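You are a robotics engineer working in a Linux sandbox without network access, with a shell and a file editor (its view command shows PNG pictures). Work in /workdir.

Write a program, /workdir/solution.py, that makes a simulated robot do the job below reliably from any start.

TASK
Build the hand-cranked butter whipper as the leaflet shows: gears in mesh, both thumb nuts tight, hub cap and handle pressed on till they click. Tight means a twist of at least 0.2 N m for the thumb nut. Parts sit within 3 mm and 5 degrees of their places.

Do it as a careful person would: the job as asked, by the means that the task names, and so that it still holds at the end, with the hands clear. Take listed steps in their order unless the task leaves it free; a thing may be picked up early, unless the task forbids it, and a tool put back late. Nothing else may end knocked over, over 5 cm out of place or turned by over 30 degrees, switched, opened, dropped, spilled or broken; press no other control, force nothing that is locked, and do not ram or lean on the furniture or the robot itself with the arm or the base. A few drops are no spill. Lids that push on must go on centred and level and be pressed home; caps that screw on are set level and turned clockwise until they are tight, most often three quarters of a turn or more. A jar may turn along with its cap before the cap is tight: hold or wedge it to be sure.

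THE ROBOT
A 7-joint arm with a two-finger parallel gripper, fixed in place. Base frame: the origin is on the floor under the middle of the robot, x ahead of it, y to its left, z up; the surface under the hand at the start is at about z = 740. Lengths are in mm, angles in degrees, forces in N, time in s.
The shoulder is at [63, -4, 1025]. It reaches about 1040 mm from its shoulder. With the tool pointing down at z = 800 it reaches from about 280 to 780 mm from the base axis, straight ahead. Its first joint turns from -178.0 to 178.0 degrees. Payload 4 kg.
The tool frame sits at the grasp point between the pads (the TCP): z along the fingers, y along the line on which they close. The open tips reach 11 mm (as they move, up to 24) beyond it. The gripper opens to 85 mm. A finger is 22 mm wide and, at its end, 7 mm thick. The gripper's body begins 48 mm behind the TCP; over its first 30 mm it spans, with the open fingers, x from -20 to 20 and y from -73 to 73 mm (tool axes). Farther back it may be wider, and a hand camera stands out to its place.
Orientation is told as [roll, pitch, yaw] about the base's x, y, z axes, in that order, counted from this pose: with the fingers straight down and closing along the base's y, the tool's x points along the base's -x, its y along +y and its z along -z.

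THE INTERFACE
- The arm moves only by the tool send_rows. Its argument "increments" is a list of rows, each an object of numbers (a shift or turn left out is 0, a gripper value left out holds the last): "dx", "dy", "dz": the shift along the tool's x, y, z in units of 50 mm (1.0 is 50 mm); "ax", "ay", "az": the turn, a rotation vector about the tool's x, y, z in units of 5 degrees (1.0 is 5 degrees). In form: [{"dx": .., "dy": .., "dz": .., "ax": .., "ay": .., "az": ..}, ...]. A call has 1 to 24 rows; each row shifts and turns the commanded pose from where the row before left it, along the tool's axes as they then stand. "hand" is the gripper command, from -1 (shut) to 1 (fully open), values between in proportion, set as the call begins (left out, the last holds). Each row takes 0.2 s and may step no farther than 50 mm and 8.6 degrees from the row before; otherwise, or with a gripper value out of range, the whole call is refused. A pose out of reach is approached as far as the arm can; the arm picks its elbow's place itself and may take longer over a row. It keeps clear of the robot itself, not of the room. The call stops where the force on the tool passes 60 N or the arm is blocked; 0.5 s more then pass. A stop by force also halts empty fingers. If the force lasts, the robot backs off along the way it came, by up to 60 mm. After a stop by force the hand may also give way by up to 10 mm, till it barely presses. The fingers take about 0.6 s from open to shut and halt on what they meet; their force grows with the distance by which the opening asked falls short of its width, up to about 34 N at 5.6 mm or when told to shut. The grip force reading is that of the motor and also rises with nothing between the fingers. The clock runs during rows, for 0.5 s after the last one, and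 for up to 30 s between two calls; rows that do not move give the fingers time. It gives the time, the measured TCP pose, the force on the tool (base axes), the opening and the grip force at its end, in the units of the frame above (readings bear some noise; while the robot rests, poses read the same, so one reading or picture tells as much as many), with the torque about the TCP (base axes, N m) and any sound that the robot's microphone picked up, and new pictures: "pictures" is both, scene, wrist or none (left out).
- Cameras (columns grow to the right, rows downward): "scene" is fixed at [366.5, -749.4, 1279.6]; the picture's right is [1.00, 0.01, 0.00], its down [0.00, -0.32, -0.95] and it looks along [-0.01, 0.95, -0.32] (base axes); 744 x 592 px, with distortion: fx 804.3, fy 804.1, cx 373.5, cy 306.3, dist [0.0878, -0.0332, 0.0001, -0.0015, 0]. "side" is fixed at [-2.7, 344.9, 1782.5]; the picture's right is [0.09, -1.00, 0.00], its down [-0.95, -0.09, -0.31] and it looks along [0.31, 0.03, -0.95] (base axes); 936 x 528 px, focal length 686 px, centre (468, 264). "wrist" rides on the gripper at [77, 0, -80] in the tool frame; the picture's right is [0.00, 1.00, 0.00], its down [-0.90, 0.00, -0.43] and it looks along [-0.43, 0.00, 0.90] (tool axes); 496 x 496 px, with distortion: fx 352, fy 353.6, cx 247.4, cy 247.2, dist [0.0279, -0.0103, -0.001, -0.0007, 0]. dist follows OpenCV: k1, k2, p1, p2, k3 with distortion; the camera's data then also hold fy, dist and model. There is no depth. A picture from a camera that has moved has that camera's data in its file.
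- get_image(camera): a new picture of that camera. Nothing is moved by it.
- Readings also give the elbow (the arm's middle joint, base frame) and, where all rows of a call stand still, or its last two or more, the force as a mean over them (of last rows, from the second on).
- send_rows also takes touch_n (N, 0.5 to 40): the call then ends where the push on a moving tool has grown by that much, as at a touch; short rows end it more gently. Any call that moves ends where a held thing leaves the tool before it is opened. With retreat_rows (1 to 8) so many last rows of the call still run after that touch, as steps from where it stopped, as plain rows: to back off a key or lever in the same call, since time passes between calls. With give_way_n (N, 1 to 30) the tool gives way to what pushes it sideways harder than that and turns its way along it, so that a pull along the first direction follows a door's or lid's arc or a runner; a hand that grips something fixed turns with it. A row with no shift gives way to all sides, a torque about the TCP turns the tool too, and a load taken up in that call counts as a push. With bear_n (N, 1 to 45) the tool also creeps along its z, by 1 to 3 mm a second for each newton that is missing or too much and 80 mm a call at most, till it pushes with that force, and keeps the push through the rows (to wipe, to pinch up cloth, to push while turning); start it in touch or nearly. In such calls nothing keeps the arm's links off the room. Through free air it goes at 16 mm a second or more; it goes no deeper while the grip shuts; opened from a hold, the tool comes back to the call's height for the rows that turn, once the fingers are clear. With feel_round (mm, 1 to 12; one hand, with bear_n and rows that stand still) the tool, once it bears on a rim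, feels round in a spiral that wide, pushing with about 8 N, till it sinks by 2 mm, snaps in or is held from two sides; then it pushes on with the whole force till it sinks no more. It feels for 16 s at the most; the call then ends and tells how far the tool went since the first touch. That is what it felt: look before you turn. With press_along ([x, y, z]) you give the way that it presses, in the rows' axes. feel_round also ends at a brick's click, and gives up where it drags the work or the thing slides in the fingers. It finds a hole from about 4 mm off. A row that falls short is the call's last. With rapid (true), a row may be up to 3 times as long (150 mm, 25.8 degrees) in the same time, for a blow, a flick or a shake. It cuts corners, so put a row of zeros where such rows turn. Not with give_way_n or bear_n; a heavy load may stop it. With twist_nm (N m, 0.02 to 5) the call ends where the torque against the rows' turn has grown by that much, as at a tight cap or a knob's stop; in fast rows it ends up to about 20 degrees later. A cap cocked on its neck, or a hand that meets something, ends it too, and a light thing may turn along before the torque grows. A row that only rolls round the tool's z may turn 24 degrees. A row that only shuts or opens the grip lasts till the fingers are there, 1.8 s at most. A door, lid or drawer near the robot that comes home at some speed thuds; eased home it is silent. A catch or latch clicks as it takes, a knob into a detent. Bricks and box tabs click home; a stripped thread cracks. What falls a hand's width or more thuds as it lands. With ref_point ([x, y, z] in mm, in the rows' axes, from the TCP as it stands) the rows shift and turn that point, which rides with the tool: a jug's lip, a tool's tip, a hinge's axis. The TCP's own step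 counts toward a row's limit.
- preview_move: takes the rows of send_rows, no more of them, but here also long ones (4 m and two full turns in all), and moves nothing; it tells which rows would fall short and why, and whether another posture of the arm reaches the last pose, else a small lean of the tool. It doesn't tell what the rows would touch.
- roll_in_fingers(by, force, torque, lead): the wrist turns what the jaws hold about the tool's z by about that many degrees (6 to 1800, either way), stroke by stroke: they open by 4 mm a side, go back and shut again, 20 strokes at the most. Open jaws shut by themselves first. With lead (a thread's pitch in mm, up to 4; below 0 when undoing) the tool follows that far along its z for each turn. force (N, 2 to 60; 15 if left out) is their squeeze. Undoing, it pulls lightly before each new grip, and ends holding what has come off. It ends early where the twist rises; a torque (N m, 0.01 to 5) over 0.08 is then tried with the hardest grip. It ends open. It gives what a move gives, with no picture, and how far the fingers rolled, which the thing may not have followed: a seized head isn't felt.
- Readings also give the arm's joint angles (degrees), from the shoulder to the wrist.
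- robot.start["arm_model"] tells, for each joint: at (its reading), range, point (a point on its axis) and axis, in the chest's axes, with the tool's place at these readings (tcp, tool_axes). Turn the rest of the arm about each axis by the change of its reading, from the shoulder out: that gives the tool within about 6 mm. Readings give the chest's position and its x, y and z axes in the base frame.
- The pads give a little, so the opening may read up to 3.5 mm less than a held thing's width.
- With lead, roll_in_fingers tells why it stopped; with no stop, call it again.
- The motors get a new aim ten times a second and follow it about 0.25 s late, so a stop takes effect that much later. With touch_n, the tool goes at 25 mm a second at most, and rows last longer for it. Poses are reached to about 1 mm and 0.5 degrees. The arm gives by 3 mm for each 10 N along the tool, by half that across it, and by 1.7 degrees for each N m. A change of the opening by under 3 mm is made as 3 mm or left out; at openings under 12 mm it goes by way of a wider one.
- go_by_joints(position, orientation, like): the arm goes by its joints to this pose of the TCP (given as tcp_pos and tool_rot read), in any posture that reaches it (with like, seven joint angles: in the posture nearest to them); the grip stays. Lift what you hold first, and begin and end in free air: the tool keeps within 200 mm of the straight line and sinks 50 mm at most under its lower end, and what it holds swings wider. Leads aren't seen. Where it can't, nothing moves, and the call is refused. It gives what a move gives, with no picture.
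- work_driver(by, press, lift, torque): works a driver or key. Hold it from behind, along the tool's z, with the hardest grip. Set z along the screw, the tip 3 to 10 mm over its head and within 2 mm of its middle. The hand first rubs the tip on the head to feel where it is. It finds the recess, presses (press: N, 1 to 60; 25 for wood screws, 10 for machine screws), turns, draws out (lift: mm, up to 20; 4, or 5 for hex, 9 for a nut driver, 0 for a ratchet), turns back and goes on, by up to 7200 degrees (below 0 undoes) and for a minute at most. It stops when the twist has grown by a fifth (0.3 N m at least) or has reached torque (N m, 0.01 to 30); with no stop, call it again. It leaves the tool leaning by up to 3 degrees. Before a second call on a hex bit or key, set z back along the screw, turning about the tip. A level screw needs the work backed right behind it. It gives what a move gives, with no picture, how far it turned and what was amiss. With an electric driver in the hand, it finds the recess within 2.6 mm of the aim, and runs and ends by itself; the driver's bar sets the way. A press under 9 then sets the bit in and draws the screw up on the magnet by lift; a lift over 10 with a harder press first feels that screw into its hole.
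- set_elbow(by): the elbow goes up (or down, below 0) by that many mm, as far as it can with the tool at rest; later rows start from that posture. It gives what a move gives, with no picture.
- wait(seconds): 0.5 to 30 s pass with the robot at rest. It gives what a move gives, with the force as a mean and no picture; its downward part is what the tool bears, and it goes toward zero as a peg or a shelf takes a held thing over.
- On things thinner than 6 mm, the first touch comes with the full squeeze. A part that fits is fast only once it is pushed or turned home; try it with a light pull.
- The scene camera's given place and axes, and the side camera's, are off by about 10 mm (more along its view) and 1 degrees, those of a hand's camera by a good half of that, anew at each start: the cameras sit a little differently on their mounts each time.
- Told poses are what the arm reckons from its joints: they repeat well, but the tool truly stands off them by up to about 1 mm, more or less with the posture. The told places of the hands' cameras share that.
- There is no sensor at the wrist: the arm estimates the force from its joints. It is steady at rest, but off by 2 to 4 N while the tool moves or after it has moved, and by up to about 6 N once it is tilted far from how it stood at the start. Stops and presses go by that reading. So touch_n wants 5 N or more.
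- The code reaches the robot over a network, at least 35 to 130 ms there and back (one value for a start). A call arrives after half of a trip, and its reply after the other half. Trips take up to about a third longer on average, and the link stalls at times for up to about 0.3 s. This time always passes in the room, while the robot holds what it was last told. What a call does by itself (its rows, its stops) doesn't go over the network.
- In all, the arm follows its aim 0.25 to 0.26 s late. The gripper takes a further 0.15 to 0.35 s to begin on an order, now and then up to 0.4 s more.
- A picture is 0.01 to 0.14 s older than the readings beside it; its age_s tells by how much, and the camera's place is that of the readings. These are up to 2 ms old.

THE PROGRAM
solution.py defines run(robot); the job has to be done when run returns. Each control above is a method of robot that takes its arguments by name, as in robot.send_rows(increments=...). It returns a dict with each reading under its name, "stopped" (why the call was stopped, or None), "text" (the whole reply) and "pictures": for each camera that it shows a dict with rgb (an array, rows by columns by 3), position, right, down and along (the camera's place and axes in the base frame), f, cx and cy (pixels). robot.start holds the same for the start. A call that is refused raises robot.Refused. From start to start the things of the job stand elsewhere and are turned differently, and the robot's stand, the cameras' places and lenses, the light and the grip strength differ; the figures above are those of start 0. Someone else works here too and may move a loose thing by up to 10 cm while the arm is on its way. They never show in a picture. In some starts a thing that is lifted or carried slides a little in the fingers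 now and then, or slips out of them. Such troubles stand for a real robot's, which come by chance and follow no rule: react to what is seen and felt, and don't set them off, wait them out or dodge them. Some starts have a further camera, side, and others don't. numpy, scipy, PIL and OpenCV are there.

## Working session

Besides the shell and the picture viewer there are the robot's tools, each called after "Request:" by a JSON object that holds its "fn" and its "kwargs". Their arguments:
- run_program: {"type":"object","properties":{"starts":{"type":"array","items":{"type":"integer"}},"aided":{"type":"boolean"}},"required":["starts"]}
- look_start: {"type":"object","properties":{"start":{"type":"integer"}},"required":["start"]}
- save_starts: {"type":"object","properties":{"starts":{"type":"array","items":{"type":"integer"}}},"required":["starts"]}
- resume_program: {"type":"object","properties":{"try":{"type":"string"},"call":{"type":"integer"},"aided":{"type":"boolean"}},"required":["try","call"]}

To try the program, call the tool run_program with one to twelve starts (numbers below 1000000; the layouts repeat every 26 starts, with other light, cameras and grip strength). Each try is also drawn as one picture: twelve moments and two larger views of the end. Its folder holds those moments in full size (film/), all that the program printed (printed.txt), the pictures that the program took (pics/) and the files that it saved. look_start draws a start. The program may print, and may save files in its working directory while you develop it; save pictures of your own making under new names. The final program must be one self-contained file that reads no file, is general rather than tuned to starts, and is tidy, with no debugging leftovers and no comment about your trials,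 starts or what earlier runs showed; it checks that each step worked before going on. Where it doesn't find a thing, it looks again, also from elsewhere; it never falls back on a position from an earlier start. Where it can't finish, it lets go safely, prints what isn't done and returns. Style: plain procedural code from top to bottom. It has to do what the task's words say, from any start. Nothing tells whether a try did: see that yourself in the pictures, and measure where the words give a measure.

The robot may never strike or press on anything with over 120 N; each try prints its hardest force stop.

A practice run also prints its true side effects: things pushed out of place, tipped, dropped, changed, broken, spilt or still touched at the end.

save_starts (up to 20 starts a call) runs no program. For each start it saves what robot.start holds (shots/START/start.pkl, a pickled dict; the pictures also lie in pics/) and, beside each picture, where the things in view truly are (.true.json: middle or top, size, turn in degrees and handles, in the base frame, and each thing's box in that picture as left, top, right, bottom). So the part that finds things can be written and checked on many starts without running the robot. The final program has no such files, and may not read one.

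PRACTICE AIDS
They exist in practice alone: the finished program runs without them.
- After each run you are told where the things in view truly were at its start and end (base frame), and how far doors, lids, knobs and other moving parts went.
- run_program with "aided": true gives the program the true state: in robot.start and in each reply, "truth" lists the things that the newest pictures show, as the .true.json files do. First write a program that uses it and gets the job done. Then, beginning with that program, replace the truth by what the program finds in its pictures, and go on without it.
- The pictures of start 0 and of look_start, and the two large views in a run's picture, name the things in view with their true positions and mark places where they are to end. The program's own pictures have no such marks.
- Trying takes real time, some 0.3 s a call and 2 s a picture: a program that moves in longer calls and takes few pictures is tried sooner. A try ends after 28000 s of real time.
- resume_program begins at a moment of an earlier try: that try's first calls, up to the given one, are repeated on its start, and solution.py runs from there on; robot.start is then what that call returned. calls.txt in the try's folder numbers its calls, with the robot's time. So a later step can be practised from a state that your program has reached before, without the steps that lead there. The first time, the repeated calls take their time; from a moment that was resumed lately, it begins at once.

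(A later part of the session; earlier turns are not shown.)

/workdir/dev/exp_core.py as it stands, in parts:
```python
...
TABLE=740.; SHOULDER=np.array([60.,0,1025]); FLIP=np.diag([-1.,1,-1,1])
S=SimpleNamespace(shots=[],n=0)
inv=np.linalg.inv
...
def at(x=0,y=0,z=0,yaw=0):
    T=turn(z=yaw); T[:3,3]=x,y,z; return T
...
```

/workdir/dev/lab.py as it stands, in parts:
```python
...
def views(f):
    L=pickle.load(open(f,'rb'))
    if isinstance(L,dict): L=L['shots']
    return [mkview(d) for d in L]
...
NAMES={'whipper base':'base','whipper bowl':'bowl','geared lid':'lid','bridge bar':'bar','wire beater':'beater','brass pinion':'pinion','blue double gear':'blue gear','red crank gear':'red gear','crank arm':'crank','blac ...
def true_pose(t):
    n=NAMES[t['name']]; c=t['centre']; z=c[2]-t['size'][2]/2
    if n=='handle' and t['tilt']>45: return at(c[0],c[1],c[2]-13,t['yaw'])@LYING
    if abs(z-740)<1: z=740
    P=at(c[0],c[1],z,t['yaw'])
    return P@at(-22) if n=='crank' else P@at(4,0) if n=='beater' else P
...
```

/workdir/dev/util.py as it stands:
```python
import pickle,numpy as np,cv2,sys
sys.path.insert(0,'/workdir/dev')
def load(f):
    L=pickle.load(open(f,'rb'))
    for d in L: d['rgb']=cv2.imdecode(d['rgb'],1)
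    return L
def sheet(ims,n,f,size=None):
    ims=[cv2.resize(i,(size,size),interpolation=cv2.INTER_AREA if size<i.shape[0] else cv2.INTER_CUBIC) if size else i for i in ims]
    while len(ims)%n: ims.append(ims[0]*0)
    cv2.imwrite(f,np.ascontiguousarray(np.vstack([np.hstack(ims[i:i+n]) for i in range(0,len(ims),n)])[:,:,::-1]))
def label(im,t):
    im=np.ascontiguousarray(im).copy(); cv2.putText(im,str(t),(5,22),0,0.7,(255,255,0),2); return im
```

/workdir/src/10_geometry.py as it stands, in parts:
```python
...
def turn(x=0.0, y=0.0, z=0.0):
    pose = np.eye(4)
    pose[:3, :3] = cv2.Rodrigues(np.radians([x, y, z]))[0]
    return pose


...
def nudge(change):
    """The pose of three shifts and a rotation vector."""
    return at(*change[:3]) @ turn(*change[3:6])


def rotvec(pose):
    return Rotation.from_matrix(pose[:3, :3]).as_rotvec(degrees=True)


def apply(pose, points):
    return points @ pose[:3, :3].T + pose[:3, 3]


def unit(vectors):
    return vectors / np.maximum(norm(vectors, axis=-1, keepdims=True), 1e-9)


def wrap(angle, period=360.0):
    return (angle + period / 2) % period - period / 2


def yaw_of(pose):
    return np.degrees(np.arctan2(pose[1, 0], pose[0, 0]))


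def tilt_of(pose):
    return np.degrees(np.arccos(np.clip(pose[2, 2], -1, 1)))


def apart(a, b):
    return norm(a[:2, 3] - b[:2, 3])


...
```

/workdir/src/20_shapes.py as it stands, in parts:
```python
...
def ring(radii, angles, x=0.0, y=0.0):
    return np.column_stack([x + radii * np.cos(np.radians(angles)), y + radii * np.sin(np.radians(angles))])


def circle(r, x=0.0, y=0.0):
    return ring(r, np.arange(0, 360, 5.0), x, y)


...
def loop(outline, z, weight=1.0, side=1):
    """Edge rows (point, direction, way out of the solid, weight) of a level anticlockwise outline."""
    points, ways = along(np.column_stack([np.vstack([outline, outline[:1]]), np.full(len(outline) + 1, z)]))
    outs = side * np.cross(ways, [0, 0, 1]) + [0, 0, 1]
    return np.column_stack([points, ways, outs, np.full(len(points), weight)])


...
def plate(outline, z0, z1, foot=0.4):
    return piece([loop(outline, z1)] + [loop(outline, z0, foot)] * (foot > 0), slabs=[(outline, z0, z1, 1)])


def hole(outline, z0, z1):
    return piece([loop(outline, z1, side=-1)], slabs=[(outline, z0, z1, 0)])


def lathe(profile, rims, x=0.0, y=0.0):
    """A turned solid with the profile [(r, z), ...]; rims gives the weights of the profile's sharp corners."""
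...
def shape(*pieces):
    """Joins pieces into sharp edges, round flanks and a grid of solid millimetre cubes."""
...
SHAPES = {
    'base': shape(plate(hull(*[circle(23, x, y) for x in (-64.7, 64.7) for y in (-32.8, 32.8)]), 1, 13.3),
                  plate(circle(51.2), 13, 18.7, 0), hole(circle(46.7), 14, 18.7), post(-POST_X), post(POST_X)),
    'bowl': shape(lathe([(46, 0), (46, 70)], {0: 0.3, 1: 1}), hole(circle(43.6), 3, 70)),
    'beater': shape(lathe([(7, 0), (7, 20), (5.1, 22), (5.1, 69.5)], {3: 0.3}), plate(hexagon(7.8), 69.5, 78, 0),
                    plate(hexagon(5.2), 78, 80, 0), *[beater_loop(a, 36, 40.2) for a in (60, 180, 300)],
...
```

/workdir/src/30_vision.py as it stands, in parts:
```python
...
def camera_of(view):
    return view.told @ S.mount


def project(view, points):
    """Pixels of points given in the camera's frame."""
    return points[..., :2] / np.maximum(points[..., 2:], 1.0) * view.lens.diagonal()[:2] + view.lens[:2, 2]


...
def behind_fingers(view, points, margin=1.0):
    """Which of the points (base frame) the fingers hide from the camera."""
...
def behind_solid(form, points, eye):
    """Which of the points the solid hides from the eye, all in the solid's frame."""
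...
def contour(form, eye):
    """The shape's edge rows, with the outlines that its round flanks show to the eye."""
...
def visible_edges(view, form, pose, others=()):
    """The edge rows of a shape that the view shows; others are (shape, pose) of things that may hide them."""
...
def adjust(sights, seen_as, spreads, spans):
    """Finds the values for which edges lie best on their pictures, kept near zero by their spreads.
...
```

```bash
cd /workdir; cat > src/40_finding.py <<'EOF'


# ---------------------------------------------------------------- finding things on the table

MAP_CORNER, MAP_SIZE, CELL = np.array([-250.0, -330.0]), (640, 704), 2.0


def from_above(view, image, z):
    """Redraws an image of the view as a map of the level z."""
    to_camera = inv(camera_of(view)) @ at(*MAP_CORNER, z)
    warp = view.lens @ (to_camera[:3, [0, 1, 3]] * [CELL, CELL, 1])
    return cv2.warpPerspective(np.float32(image), warp, MAP_SIZE, flags=cv2.INTER_LINEAR | cv2.WARP_INVERSE_MAP)


def map_cells():
    return np.dstack(np.meshgrid(np.arange(MAP_SIZE[0]), np.arange(MAP_SIZE[1]))) * CELL + MAP_CORNER


def clear_pixels(view):
    """1 where the fingers and the picture's border leave the view free."""
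    height, width = view.rgb.shape[:2]
    pixels = np.dstack(np.meshgrid(np.arange(1.5, width, 4), np.arange(1.5, height, 4), 1.0))
    points = apply(camera_of(view), 300 * pixels.reshape(-1, 3) @ inv(view.lens).T)
    clear = np.uint8(~behind_fingers(view, points, 4 if S.calibrated else 9)).reshape(pixels.shape[:2])
    clear = cv2.erode(clear, np.ones((5, 5)), borderValue=0)
    return np.float32(cv2.resize(clear, (width, height), interpolation=cv2.INTER_NEAREST))


def tone(rgb):
    """Brightness, redness and yellowness on a log scale."""
    return np.log(np.float32(rgb) + 4) @ np.float32([[1 / 3, 1, 0.5], [1 / 3, -1, 0.5], [1 / 3, 0, -1]])


def spot_base(views):
    """A rough pose of the base, the largest green patch on the table, or None."""
    green, seen = 0, 0
    for view in views:
        clear = clear_pixels(view)
        green += from_above(view, clear * (tone(view.rgb)[..., 1] < -0.22), TABLE + 13)
        seen += from_above(view, clear, TABLE + 13)
    patches = cv2.morphologyEx(np.uint8(green > 0.3 * seen + 0.3), cv2.MORPH_OPEN, np.ones((5, 5)))
    outlines = cv2.findContours(patches, cv2.RETR_EXTERNAL, cv2.CHAIN_APPROX_NONE)[0]
    outline = max(outlines, key=cv2.contourArea, default=None)
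    if outline is None or cv2.contourArea(outline) * CELL ** 2 < 12000:
        return None
    middle, (width, length), angle = cv2.minAreaRect(outline)
    return at(*np.array(middle) * CELL + MAP_CORNER, TABLE, angle + 90 * (length > width))


def fit_mount(views, base):
    """Corrects the camera's mount from views of the base. Returns the base's pose and the worst view's share."""
    for spreads, spans in (([6, 6, 6, 0.6, 0.6, 0.6, 8, 8, 0, 4], (16, 12, 10, 8, 6, 5)),
                           ([3, 3, 3, 0.4, 0.4, 0.4, 3, 3, 0, 2], COARSE)):
        def placed(v):
            return base @ at(*v[6:])

        values, _ = adjust(lambda v: [(w, visible_edges(w, SHAPES['base'], placed(v))) for w in views],
                           lambda v: [inv(camera_of(w) @ nudge(v)) @ placed(v) for w in views], spreads, spans)
        S.mount, base = S.mount @ nudge(values), placed(values)
    return base, min(fit('base', base, [view], [0.01, 0.01, 0, 0, 0, 0], spans=(2,))[1] for view in views)
EOF
cat > tmp/s5.py <<'EOF'
exec(open('/workdir/dev/lab.py').read())
M={}
for f in sorted(glob.glob('runs/*/data.pkl')):
    D=pickle.load(open(f,'rb')); V=views(f); t0=time.time()
    b=true_pose([t for t in D['truth'] if t['name']=='whipper base'][-1])
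    S.mount=np.eye(4); S.calibrated=False
    p=spot_base(V[:6]); e0=np.r_[(p-b)[:2,3],wrap(yaw_of(p)-yaw_of(b),180)]
    q,s=fit_mount(V[6:],p); e=np.r_[(q-b)[:2,3],wrap(yaw_of(q)-yaw_of(b),180)]
    M[f]=S.mount
    print(f[5:16],e0.round(),e.round(1),round(s,2),S.mount[:3,3].round(1),rotvec(S.mount),round(time.time()-t0,1),[round(fit('base',q,[v],[.01,.01,0,0,0,0],spans=(2,))[1],2).item() for v in V[1:4]])
pickle.dump(M,open('tmp/mounts.pkl','wb'))
EOF
python tmp/s5.py
```

```text
Traceback (most recent call last):
  File "/workdir/tmp/s5.py", line 10, in <module>
    print(f[5:16],e0.round(),e.round(1),round(s,2),S.mount[:3,3].round(1),rotvec(S.mount),round(time.time()-t0,1),[round(fit('base',q,[v],[.01,.01,0,0,0,0],spans=(2,))[1],2).item() for v in V[1:4]])
                                                                                                                   ^^^^^^^^^^^^^^^^^^^^^^^^^^^^^^^^^^^^^^^^^^^^^^^^^^^^^^^^^^^^^^^
AttributeError: 'float' object has no attribute 'item'
```

```bash
cd /workdir; sed -i 's/\[round(fit(.base.,q,\[v\],\[.01,.01,0,0,0,0\],spans=(2,))\[1\],2).item() for v in V\[1:4\]\]/np.array([fit("base",q,[v],[.01,.01,0,0,0,0],spans=(2,))[1] for v in V[1:4]])/' tmp/s5.py; python tmp/s5.py
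```

```text
008_start35 [ 4.  4. -2.] [ 0.7  0.3 -0.1] 0.45 [ 4.5  2.5 -3.8] [-0.36 -0.55 -0.37] 1.0 [0.   0.37 0.48]
008_start38 [3. 3. 0.] [ 1.8  0.4 -0.3] 0.54 [ 0.1  0.2 -0.6] [-0.    0.12  0.31] 1.0 [0.42 0.4  0.57]
008_start50 [-0. -8.  0.] [ 0.3 -0.2  0.5] 0.52 [ -0.2  -4.1 -12. ] [-0.05 -0.41 -0.14] 1.0 [0.   0.52 0.56]
009_start26 [ 5.  7. -2.] [-1.1  0.8 -0.4] 0.51 [-2.5  3.   3.6] [-0.64 -0.15  0.13] 1.0 [0.   0.58 0.62]
009_start28 [ 2.  3. -0.] [ 0.1 -0.8 -0.2] 0.53 [-0.5 -1.5  1.6] [-0.64  0.25  0.3 ] 1.1 [0.37 0.53 0.62]
009_start29 [11. 10.  0.] [0.7 0.7 0.7] 0.58 [-5.3  7.8 -0.7] [-0.88  0.19 -0.25] 1.0 [0.19 0.3  0.49]
009_start32 [-12.  -5.  -0.] [-0.3  0.4 -0.2] 0.58 [ 3.7 -4.6  8.9] [0.64 0.43 0.16] 0.9 [0.   0.55 0.61]
009_start39 [-4. -6.  0.] [-0.1  0.2 -0.1] 0.53 [  5.4 -10.2  -2.4] [-0.16 -0.78 -0.06] 1.0 [0.52 0.56 0.57]
010_start27 [ 1. -6.  0.] [ 1.2 -0.4  0.1] 0.53 [ 3.4 -2.2  4.8] [ 0.39 -0.58 -0.43] 1.1 [0.46 0.57 0.64]
010_start30 [-8. -1.  1.] [-0.  -0.1 -0.5] 0.52 [  6.1  -2.5 -13.6] [-0.2  -0.17  0.72] 1.0 [0.65 0.58 0.54]
010_start31 [ 6.  4. -0.] [0.6 0.1 0.8] 0.61 [-5.1  2.8  0.1] [-0.47  0.35 -0.68] 0.9 [0.44 0.65 0.46]
010_start33 [ 2.  2. -0.] [ 1.6  0.3 -0.5] 0.51 [-3.7  4.  -3.4] [0.69 0.35 0.24] 1.1 [0.43 0.51 0.41]
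010_start34 [-1.  0.  0.] [-0.7  1.2  0. ] 0.59 [-4.3  4.7  3.9] [ 0.44  0.29 -0.16] 1.0 [0.41 0.64 0.49]
010_start36 [-4. -1.  0.] [ 1.  -0.9  0. ] 0.48 [ 3.1 -3.8  8.2] [-0.59  0.23  0.12] 1.1 [0.49 0.57 0.45]
010_start37 [ 0. -4. -1.] [-1.4 -0.2 -0.7] 0.55 [-2.5  0.4  8.4] [ 0.34 -0.2   0.33] 0.9 [0.36 0.56 0.43]
010_start40 [-4. -3.  1.] [-0.3 -0.5  0.3] 0.55 [-0.4 -0.5 -2.3] [ 0.44  0.13 -0.33] 0.9 [0.   0.49 0.6 ]
010_start41 [-6.  7. -0.] [-0.8 -0.3 -0.3] 0.55 [ 5.5 -3.5 -2.4] [-0.66  0.38  0.08] 0.9 [0.57 0.63 0.62]
```

```bash
cd /workdir; cat >> src/40_finding.py <<'EOF'


def table_tone(views, base):
    """The table's tone: that of most of the surface round the base."""
    spots = np.column_stack([ring(np.linspace(110, 200, 400), np.arange(400) * 137.5), np.zeros(400)])
    return np.median(np.vstack([tones_at(view, apply(base, spots)) for view in views]), axis=0)


def tones_at(view, points):
    pixels = np.int32(project(view, apply(inv(camera_of(view)), points)) + 0.5)
    shown = (pixels > 4).all(1) & (pixels < np.array(view.rgb.shape[1::-1]) - 5).all(1) & ~behind_fingers(view, points, 3)
    return tone(view.rgb[pixels[shown, 1], pixels[shown, 0]])


def layers_of(view):
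    """For each pixel: its edge (strength along the doubled angle of the gradient), whether it counts, whether it is table."""
    light = np.log(view.rgb + 20)
    right, down = camera_of(view)[0, :2] + 1j * camera_of(view)[1, :2]
    edge = ((cv2.Sobel(light, -1, 1, 0) * right + cv2.Sobel(light, -1, 0, 1) * down) ** 2).sum(2) / 64
    edge = edge / (np.abs(edge) + 0.06 ** 2)
    off = tone(cv2.GaussianBlur(view.rgb, (0, 0), 1.2)) - S.table_tone
    bare = (off[..., 0] > -0.7) & (off[..., 0] < 0.4) & (np.abs(off[..., 1]) < 0.1) & (np.abs(off[..., 2]) < 0.16)
    bare = cv2.morphologyEx(np.uint8(bare), cv2.MORPH_OPEN, np.ones((7, 7)))
    return np.float32(np.dstack([edge.real, edge.imag, np.ones_like(bare), bare]) * clear_pixels(view)[..., None])


LEVELS = np.array([0, 3, 6, 10, 13, 18, 23, 26, 30, 35, 40, 45, 52, 60, 70, 80, 95, 110])


def level_maps(views):
    """Maps of each level: the edges on which the views agree, and where one of them sees through to the table."""
    layers = [cv2.GaussianBlur(layers_of(view), (0, 0), 0.9) for view in views]
    edges, empty = [], []
    for z in LEVELS:
        total = sum(from_above(view, layer, TABLE + z) for view, layer in zip(views, layers))
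        edges.append(total[..., :2] / np.maximum(total[..., 2:3], 1.3))
        empty.append(total[..., 3] > 0.6)
    return edges, np.array(empty)


def candidates(name, stance, edges, count):
    """The poses at which a part, lying as in stance, agrees best with the maps' edges."""
    form = SHAPES[name]
    eye = apply(inv(stance), np.array([0, 0, 3000.0]))
    rows = contour(form, eye)
    rows = rows[~behind_solid(form, rows[:, :3] + 0.9 * rows[:, 6:9], eye)] if form.solid is not None else rows
    points, ways = apply(stance, rows[:, :3]), rows[:, 3:6] @ stance[:2, :3].T
    keep = np.flatnonzero((points[:, 2] < LEVELS[-1]) & (norm(ways, axis=1) > 0.4))
    keep = keep[np.linspace(0, len(keep) - 1, 70).astype(int)]
    spots, levels = points[keep, :2] @ [1, 1j], np.abs(points[keep, 2:] - LEVELS).argmin(1)
    normals = -(unit(ways[keep]) @ [1, 1j]) ** 2 * rows[keep, 9] / rows[keep, 9].sum()
    size = np.abs(spots).max()
    coarse = 1 if size < 40 else 2 if size < 120 else 4
    cell, pad = CELL * coarse, int(size / CELL / coarse) + 2
    maps = {k: [np.pad(cv2.resize(edges[k][..., c], None, fx=1 / coarse, fy=1 / coarse, interpolation=cv2.INTER_AREA), pad)
                for c in (0, 1)] for k in set(levels)}
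    width, height = np.array(MAP_SIZE) // coarse
    best, best_yaw = np.zeros((2, height, width), np.float32)
    period = PARTS[name].period if stance[2, 2] > 0.9 else 360
    for yaw in np.arange(0, period or 1, np.degrees(cell / size)):
        spin = np.exp(1j * np.radians(yaw))
        score = np.zeros_like(best)
        for spot, level, normal in zip(spots * spin / cell + pad + pad * 1j, levels, normals * spin ** 2):
            window = np.s_[round(spot.imag):round(spot.imag) + height, round(spot.real):round(spot.real) + width]
            cv2.scaleAdd(maps[level][0][window], normal.real, score, score)
            cv2.scaleAdd(maps[level][1][window], normal.imag, score, score)
        best_yaw[score > best] = yaw
        best = np.maximum(best, score)
    poses = []
    for _ in range(count):
        _, score, _, (u, v) = cv2.minMaxLoc(best)
        poses.append((at(*(np.array([u, v]) + 0.5) * cell + MAP_CORNER - CELL / 2, TABLE, best_yaw[v, u]) @ stance, score))
        cv2.circle(best, (u, v), int(max(14, size / 2) / cell), 0, -1)
    return poses


def part_tone(name, pose, views):
    """The tone of a part's visible skin, against that of the table."""
    form = SHAPES[name]
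    points, tones = form.skin[::len(form.skin) // 300 + 1], []
    for view in views:
        eye = apply(inv(pose), camera_of(view)[:3, 3])
        shown = points if form.solid is None else points[~behind_solid(form, points + 1.2 * unit(eye - points), eye)]
        tones.append(tones_at(view, apply(pose, shown)))
    tones = np.vstack(tones)
    return np.median(tones, axis=0) - S.table_tone if len(tones) else np.full(3, np.inf)
EOF
cat >> src/20_shapes.py <<'EOF'


def board(width, length, lean):
    """A sheet that stands on the x axis and leans back towards +y."""
    edges = loop(np.array([[-1, 0], [1, 0], [1, 2], [-1, 2]]) * [width / 2, length / 2], 0)
    skin = np.dstack(np.meshgrid(np.arange(-width / 2, width / 2, 3), np.arange(0, length, 3), 0.0)).reshape(-1, 3)
    slope = turn(x=90 - lean)
    edges[:, :9] = apply(slope, edges[:, :9].reshape(-1, 3)).reshape(-1, 9)
    return SimpleNamespace(edges=edges, flanks=np.zeros((0, 8)), solid=None, skin=apply(slope, skin))


SHAPES['leaflet'] = board(402, 308, 31)
LYING = at(z=13) @ turn(y=90) @ at(z=-17.5)
PARTS = {k: SimpleNamespace(period=p, stances=s) for k, p, s in [
 ('leaflet', 360, [at(z=2)]), ('base', 180, [at()]), ('bowl', 0, [at()]), ('beater', 120, [at()]), ('lid', 360, [at(), at(z=12)]), ('pinion', 60, [at()]),
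 ('blue gear', 30, [at()]), ('red gear', 180, [at()]), ('sleeve', 0, [at()]), ('bar', 360, [at(), at(z=12)]), ('nut', 0, [at()]),
 ('crank', 360, [at(-22)]), ('cap', 0, [at()]), ('handle', 0, [LYING])]}
EOF
cat > tmp/s6.py <<'EOF'
exec(open('/workdir/dev/lab.py').read())
M=pickle.load(open('tmp/mounts.pkl','rb'))
files=sorted(glob.glob('runs/*/data.pkl'))[int(sys.argv[1]):int(sys.argv[2])]
PARTS['red gear'].period=12.86; PARTS['pinion'].period=30
out={}
for f in files:
    D=pickle.load(open(f,'rb')); V=views(f); t0=time.time()
    S.mount=M[f]; S.calibrated=True
    T=[(NAMES[t['name']],true_pose(t)) for t in D['truth'] if t['name'] in NAMES]
    S.table_tone=table_tone(V[:6],dict(T)['base'])
    E,empty=level_maps(V[:6]); t1=time.time(); txt=''
    for n in PARTS:
        C=sorted([c for st in PARTS[n].stances for c in candidates(n,st,E,6)],key=lambda c:-c[1])
        out[f,n]=C
        for m,p in T:
            if m==n:
                if n=='leaflet': p=p@at(0,-90)
                r=[i for i,c in enumerate(C) if apart(c[0],p)<(25 if n=='leaflet' else 9)]
                o=[c[1] for c in C if all(apart(c[0],q@at(0,-90*(n=='leaflet')))>30 for k,q in T if k==n)]
                txt+=f' {n[:4]} {r[0] if r else "MISS"}:{C[r[0]][1]*100 if r else 0:.0f}/{max(o)*100:.0f}'
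    print(f[14:16],txt,f'{t1-t0:.0f}+{time.time()-t1:.0f}s',flush=True)
pickle.dump(out,open(f'tmp/cand{sys.argv[1]}.pkl','wb'))
EOF
(OMP_NUM_THREADS=1 python tmp/s6.py 0 9 > tmp/o1.txt 2>&1 &  OMP_NUM_THREADS=1 python tmp/s6.py 9 17 > tmp/o2.txt 2>&1; wait); cat tmp/o1.txt tmp/o2.txt
```

```text
35  leaf 0:47/30 base 0:40/24 bowl 0:42/39 beat 0:26/22 lid 0:58/28 pini MISS:0/13 blue MISS:0/13 red  MISS:0/15 slee 0:49/39 slee 1:48/39 bar 0:55/36 nut 0:74/43 nut 1:61/43 cran 0:49/40 cap 0:61/60 hand 2:36/42 3+10s
38  leaf 0:36/30 base 0:43/25 bowl 0:53/39 beat 0:32/22 lid 0:51/28 pini MISS:0/13 blue MISS:0/14 red  MISS:0/13 slee 1:58/42 slee 0:62/42 bar 0:58/33 nut MISS:0/47 nut 0:78/47 cran 0:56/46 cap MISS:0/60 hand MISS:0/38 2+11s
50  leaf 0:45/31 base 0:44/25 bowl 0:46/41 beat 0:33/21 lid 0:58/28 pini MISS:0/13 blue MISS:0/13 red  MISS:0/13 slee 1:54/36 slee 0:62/36 bar 0:58/37 nut 1:73/45 nut 0:77/45 cran 0:46/39 cap 0:55/55 hand 1:41/43 2+11s
26  leaf 0:45/36 base 0:44/25 bowl 0:49/40 beat 0:28/23 lid 0:60/30 pini MISS:0/15 blue MISS:0/13 red  MISS:0/13 slee 1:51/38 slee 0:61/38 bar 0:52/32 nut 0:71/48 nut 1:62/48 cran 0:50/36 cap 0:76/60 hand 0:46/40 2+12s
28  leaf 0:45/34 base 0:44/26 bowl 0:45/39 beat 0:36/21 lid 0:53/31 pini MISS:0/14 blue MISS:0/16 red  MISS:0/13 slee 0:68/35 slee 1:65/35 bar 0:57/36 nut 1:60/45 nut 0:76/45 cran 0:54/38 cap 0:68/57 hand 0:41/39 2+11s
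29  leaf 0:41/29 base 0:42/24 bowl 0:46/39 beat 0:25/24 lid 0:50/30 pini MISS:0/16 blue MISS:0/13 red  MISS:0/13 slee 0:58/41 slee MISS:0/41 bar 0:54/34 nut 1:65/41 nut 0:67/41 cran 0:53/38 cap 0:63/56 hand 0:42/40 3+12s
32  leaf 0:45/32 base 0:44/25 bowl 0:51/39 beat 0:32/21 lid 0:55/30 pini MISS:0/15 blue MISS:0/14 red  MISS:0/12 slee 1:51/36 slee 0:64/36 bar 0:51/36 nut 1:59/44 nut 0:72/44 cran 0:48/37 cap 0:68/53 hand 0:42/38 2+12s
39  leaf 0:43/36 base 0:46/26 bowl 0:55/41 beat 0:30/24 lid 0:47/30 pini MISS:0/14 blue MISS:0/14 red  MISS:0/15 slee 0:52/34 slee 1:50/34 bar 0:51/38 nut 1:76/46 nut 0:77/46 cran 0:54/40 cap 0:69/53 hand 4:34/40 3+12s
27  leaf 0:41/30 base 0:48/26 bowl 0:58/40 beat 0:27/23 lid 0:49/31 pini MISS:0/12 blue MISS:0/15 red  MISS:0/13 slee 1:59/30 slee 0:66/30 bar 0:52/31 nut 0:59/43 nut 4:38/43 cran 0:57/35 cap 0:63/51 hand 0:40/33 2+12s
30  leaf 0:42/30 base 0:49/25 bowl 0:55/44 beat 0:24/22 lid 0:52/31 pini MISS:0/14 blue MISS:0/15 red  MISS:0/13 slee 0:60/44 slee 1:58/44 bar 0:52/33 nut 0:73/42 nut 1:65/42 cran 0:44/40 cap 1:53/58 hand 0:46/42 3+12s
31  leaf 0:42/30 base 0:46/23 bowl 0:53/41 beat 0:29/21 lid 0:48/33 pini MISS:0/15 blue MISS:0/15 red  MISS:0/16 slee 1:42/37 slee 0:53/37 bar 0:58/33 nut 0:72/55 nut 1:59/55 cran 0:41/38 cap MISS:0/61 hand 3:37/43 2+10s
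33  leaf 0:42/32 base 0:43/28 bowl 0:53/44 beat 0:24/22 lid 0:54/30 pini MISS:0/12 blue MISS:0/15 red  MISS:0/15 slee MISS:0/42 slee 0:57/42 bar 0:53/33 nut 0:67/51 nut 1:57/51 cran 0:55/40 cap 0:71/57 hand 0:40/36 3+11s
34  leaf 0:43/30 base 0:47/24 bowl 0:56/39 beat 0:28/22 lid 0:50/30 pini MISS:0/13 blue MISS:0/15 red  MISS:0/13 slee 0:60/39 slee 1:54/39 bar 0:52/33 nut 0:69/43 nut 1:65/43 cran 0:58/40 cap 1:59/59 hand 0:40/38 2+12s
36  base 0:46/24 bowl 0:51/41 beat 0:31/21 lid 0:41/34 pini MISS:0/12 blue MISS:0/15 red  MISS:0/14 slee 1:62/36 slee 0:63/36 bar 0:57/36 nut 0:70/44 nut 1:65/44 cran 0:58/33 cap 0:61/54 hand 4:35/39 2+12s
37  leaf 0:42/33 base 0:44/23 bowl 0:43/38 beat 0:28/21 lid 0:54/30 pini MISS:0/13 blue MISS:0/14 red  MISS:0/12 slee 1:60/37 slee 0:62/37 bar 0:53/35 nut 1:63/40 nut 0:71/40 cran 2:37/38 cap 0:53/51 hand 2:37/39 2+11s
40  leaf 0:42/34 base 0:45/26 bowl 0:51/41 beat 0:31/24 lid 0:55/31 pini MISS:0/13 blue MISS:0/13 red  MISS:0/12 slee 2:50/52 slee 0:64/52 bar 0:53/36 nut 0:77/44 nut 1:65/44 cran 0:54/39 cap 0:69/57 hand 0:47/40 2+11s
41  leaf 0:36/33 base 0:47/25 bowl 0:44/40 beat 0:27/23 lid 0:54/29 pini MISS:0/13 blue MISS:0/14 red  MISS:0/14 slee 0:61/42 slee MISS:0/42 bar 0:57/33 nut 0:73/61 nut 1:70/61 cran 0:57/38 cap 0:64/52 hand 0:43/42 2+12s
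```

```bash
cd /workdir; python - <<'EOF'
p='/workdir/src/40_finding.py'; s=open(p).read()
s=s.replace("""    form = SHAPES[name]
    eye = apply(inv(stance)""","""    form = SKETCHES.get(name, SHAPES[name])
    eye = apply(inv(stance)""")
s=s.replace("period = PARTS[name].period if stance[2, 2] > 0.9 else 360","period = 360 if tilt_of(stance) > 45 else 0 if name in SKETCHES else PARTS[name].period")
open(p,'w').write(s)
p='/workdir/src/20_shapes.py'; s=open(p).read()
s+="""SKETCHES = {  # from afar, teeth blur into a circle
    'pinion': shape(plate(circle(12), 0, 10), hole(circle(4.4), 0, 10)),
    'blue gear': shape(plate(circle(24), 0, 10), plate(circle(11.5), 10, 23, 0), hole(circle(4.1), 0, 23)),
    'red gear': shape(plate(circle(28), 0, 10), lathe([(9, 10), (9, 35)], {1: 0.5})),
}
"""
open(p,'w').write(s)
EOF
cat > tmp/s7.py <<'EOF'
exec(open('/workdir/dev/lab.py').read())
M=pickle.load(open('tmp/mounts.pkl','rb'))
files=sorted(glob.glob('runs/*/data.pkl'))[int(sys.argv[1]):int(sys.argv[2])]
old={**pickle.load(open('tmp/cand0.pkl','rb')),**pickle.load(open('tmp/cand9.pkl','rb'))}
out=[]
for f in files:
    D=pickle.load(open(f,'rb')); V=views(f)[:6]; t0=time.time()
    S.mount=M[f]; S.calibrated=True
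    T=[(NAMES[t['name']],true_pose(t)) for t in D['truth'] if t['name'] in NAMES]
    T=[(n,p@at(0,-90) if n=='leaflet' else p) for n,p in T]
    S.table_tone=table_tone(V,dict(T)['base'])
    E,empty=level_maps(V)
    for n in PARTS:
        C=candidates(n,at(),E,8) if n in SKETCHES else old[f,n][:6]
        for rank,(p,sc) in enumerate(C):
            near=min(T,key=lambda t:apart(t[1],p)); what=near[0] if apart(near[1],p)<(25 if n=='leaflet' else 9) else '-'
            pitch={'pinion':30,'blue gear':15,'red gear':12.86}.get(n,0)
            R=[fit(n,p@turn(z=a),V,[4,4,0.5,0,0,4],spans=(4,3,2,2)) for a in (np.arange(3)*pitch/3 if pitch else [0])]
            q,sh=max(R,key=lambda r:r[1])
            out.append((f,n,rank,what,sc,sh,part_tone(n,q,V),q,near[1]))
pickle.dump(out,open(f'tmp/stat{sys.argv[1]}.pkl','wb'))
EOF
time (OMP_NUM_THREADS=1 python tmp/s7.py 0 9 > tmp/o1.txt 2>&1 &  OMP_NUM_THREADS=1 python tmp/s7.py 9 17 > tmp/o2.txt 2>&1; wait); cat tmp/o1.txt tmp/o2.txt
cat > tmp/s8.py <<'EOF'
exec(open('/workdir/dev/lab.py').read())
R=pickle.load(open('tmp/stat0.pkl','rb'))+pickle.load(open('tmp/stat9.pkl','rb'))
for n in PARTS:
    G=[r for r in R if r[1]==n and r[3]==n]; B=[r for r in R if r[1]==n and r[3]!=n]
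    t=np.array([r[6] for r in G]); lo,hi=t.min(0),t.max(0); sh=np.sort([r[5] for r in G])
    B=sorted([r for r in B if (r[6]>lo-[.3,.1,.15]).all() and (r[6]<hi+[.3,.1,.15]).all()],key=lambda r:-r[5])
    print(n,len(G),'rank',max(r[2] for r in G),'share',sh[:3],round(np.median(sh),2),'tone',lo,hi,'err',round(max(apart(r[7],r[8]) for r in G),1),'| false',[(r[3],round(float(r[5]),2)) for r in B[:3]])
EOF
python tmp/s8.py
```

```text
leaflet 16 rank 0 share [0.39 0.54 0.57] 0.71 tone [-0.04  0.    0.05] [0.4  0.06 0.12] err 12.2 | false [('-', 0.95), ('-', 0.84), ('-', 0.77)]
base 17 rank 0 share [0.43 0.44 0.49] 0.55 tone [-0.42 -0.45 -0.13] [-0.29 -0.34 -0.09] err 3.3 | false [('-', 0.17), ('-', 0.13)]
bowl 17 rank 0 share [0.39 0.42 0.43] 0.47 tone [-0.64  0.   -0.  ] [-0.22  0.08  0.15] err 2.0 | false [('-', 0.29), ('-', 0.25), ('-', 0.24)]
beater 17 rank 0 share [0.46 0.49 0.5 ] 0.6 tone [-0.47 -0.02 -0.06] [-0.29  0.02  0.02] err 2.2 | false [('-', 0.27), ('-', 0.25), ('-', 0.25)]
lid 34 rank 1 share [0.32 0.33 0.33] 0.52 tone [-0.01  0.02  0.15] [0.47 0.12 0.37] err 8.7 | false [('-', 0.23)]
pinion 10 rank 7 share [0.46 0.47 0.64] 0.67 tone [-0.86  0.11  0.54] [-0.05  0.31  1.27] err 3.7 | false [('nut', 0.31), ('nut', 0.3), ('nut', 0.3)]
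blue gear 13 rank 7 share [0.32 0.34 0.34] 0.42 tone [-0.71 -0.3  -0.64] [-0.37 -0.12 -0.34] err 7.5 | false []
red gear 16 rank 7 share [0.39 0.39 0.39] 0.44 tone [-0.71  0.67  0.42] [-0.33  1.02  0.73] err 5.4 | false [('-', 0.33), ('-', 0.21), ('-', 0.18)]
sleeve 31 rank 2 share [0.55 0.64 0.7 ] 0.8 tone [-1.48 -0.01 -0.05] [-0.86  0.08  0.1 ] err 4.5 | false [('cap', 0.42), ('cap', 0.38), ('cap', 0.36)]
bar 32 rank 4 share [0.33 0.33 0.33] 0.75 tone [-0.05 -0.02 -0.02] [0.39 0.1  0.23] err 5.3 | false [('-', 0.54), ('-', 0.52), ('-', 0.51)]
nut 33 rank 4 share [0.58 0.6  0.62] 0.78 tone [-0.82  0.06  0.37] [0.16 0.38 1.54] err 3.5 | false [('pinion', 0.59), ('pinion', 0.58), ('pinion', 0.56)]
crank 17 rank 2 share [0.43 0.53 0.58] 0.67 tone [-0.57 -0.02 -0.02] [-0.1   0.05  0.15] err 3.0 | false [('-', 0.45), ('-', 0.43), ('-', 0.42)]
cap 15 rank 1 share [0.6  0.66 0.72] 0.76 tone [-0.92  0.03  0.03] [-0.5   0.07  0.12] err 4.0 | false [('sleeve', 0.59), ('crank', 0.57), ('crank', 0.54)]
handle 16 rank 4 share [0.5  0.53 0.57] 0.66 tone [-0.55  0.33  0.47] [-0.29  0.4   0.62] err 2.5 | false [('-', 0.44), ('-', 0.37), ('-', 0.36)]
real	1m19.245s
user	2m22.277s
sys	0m1.443s
```

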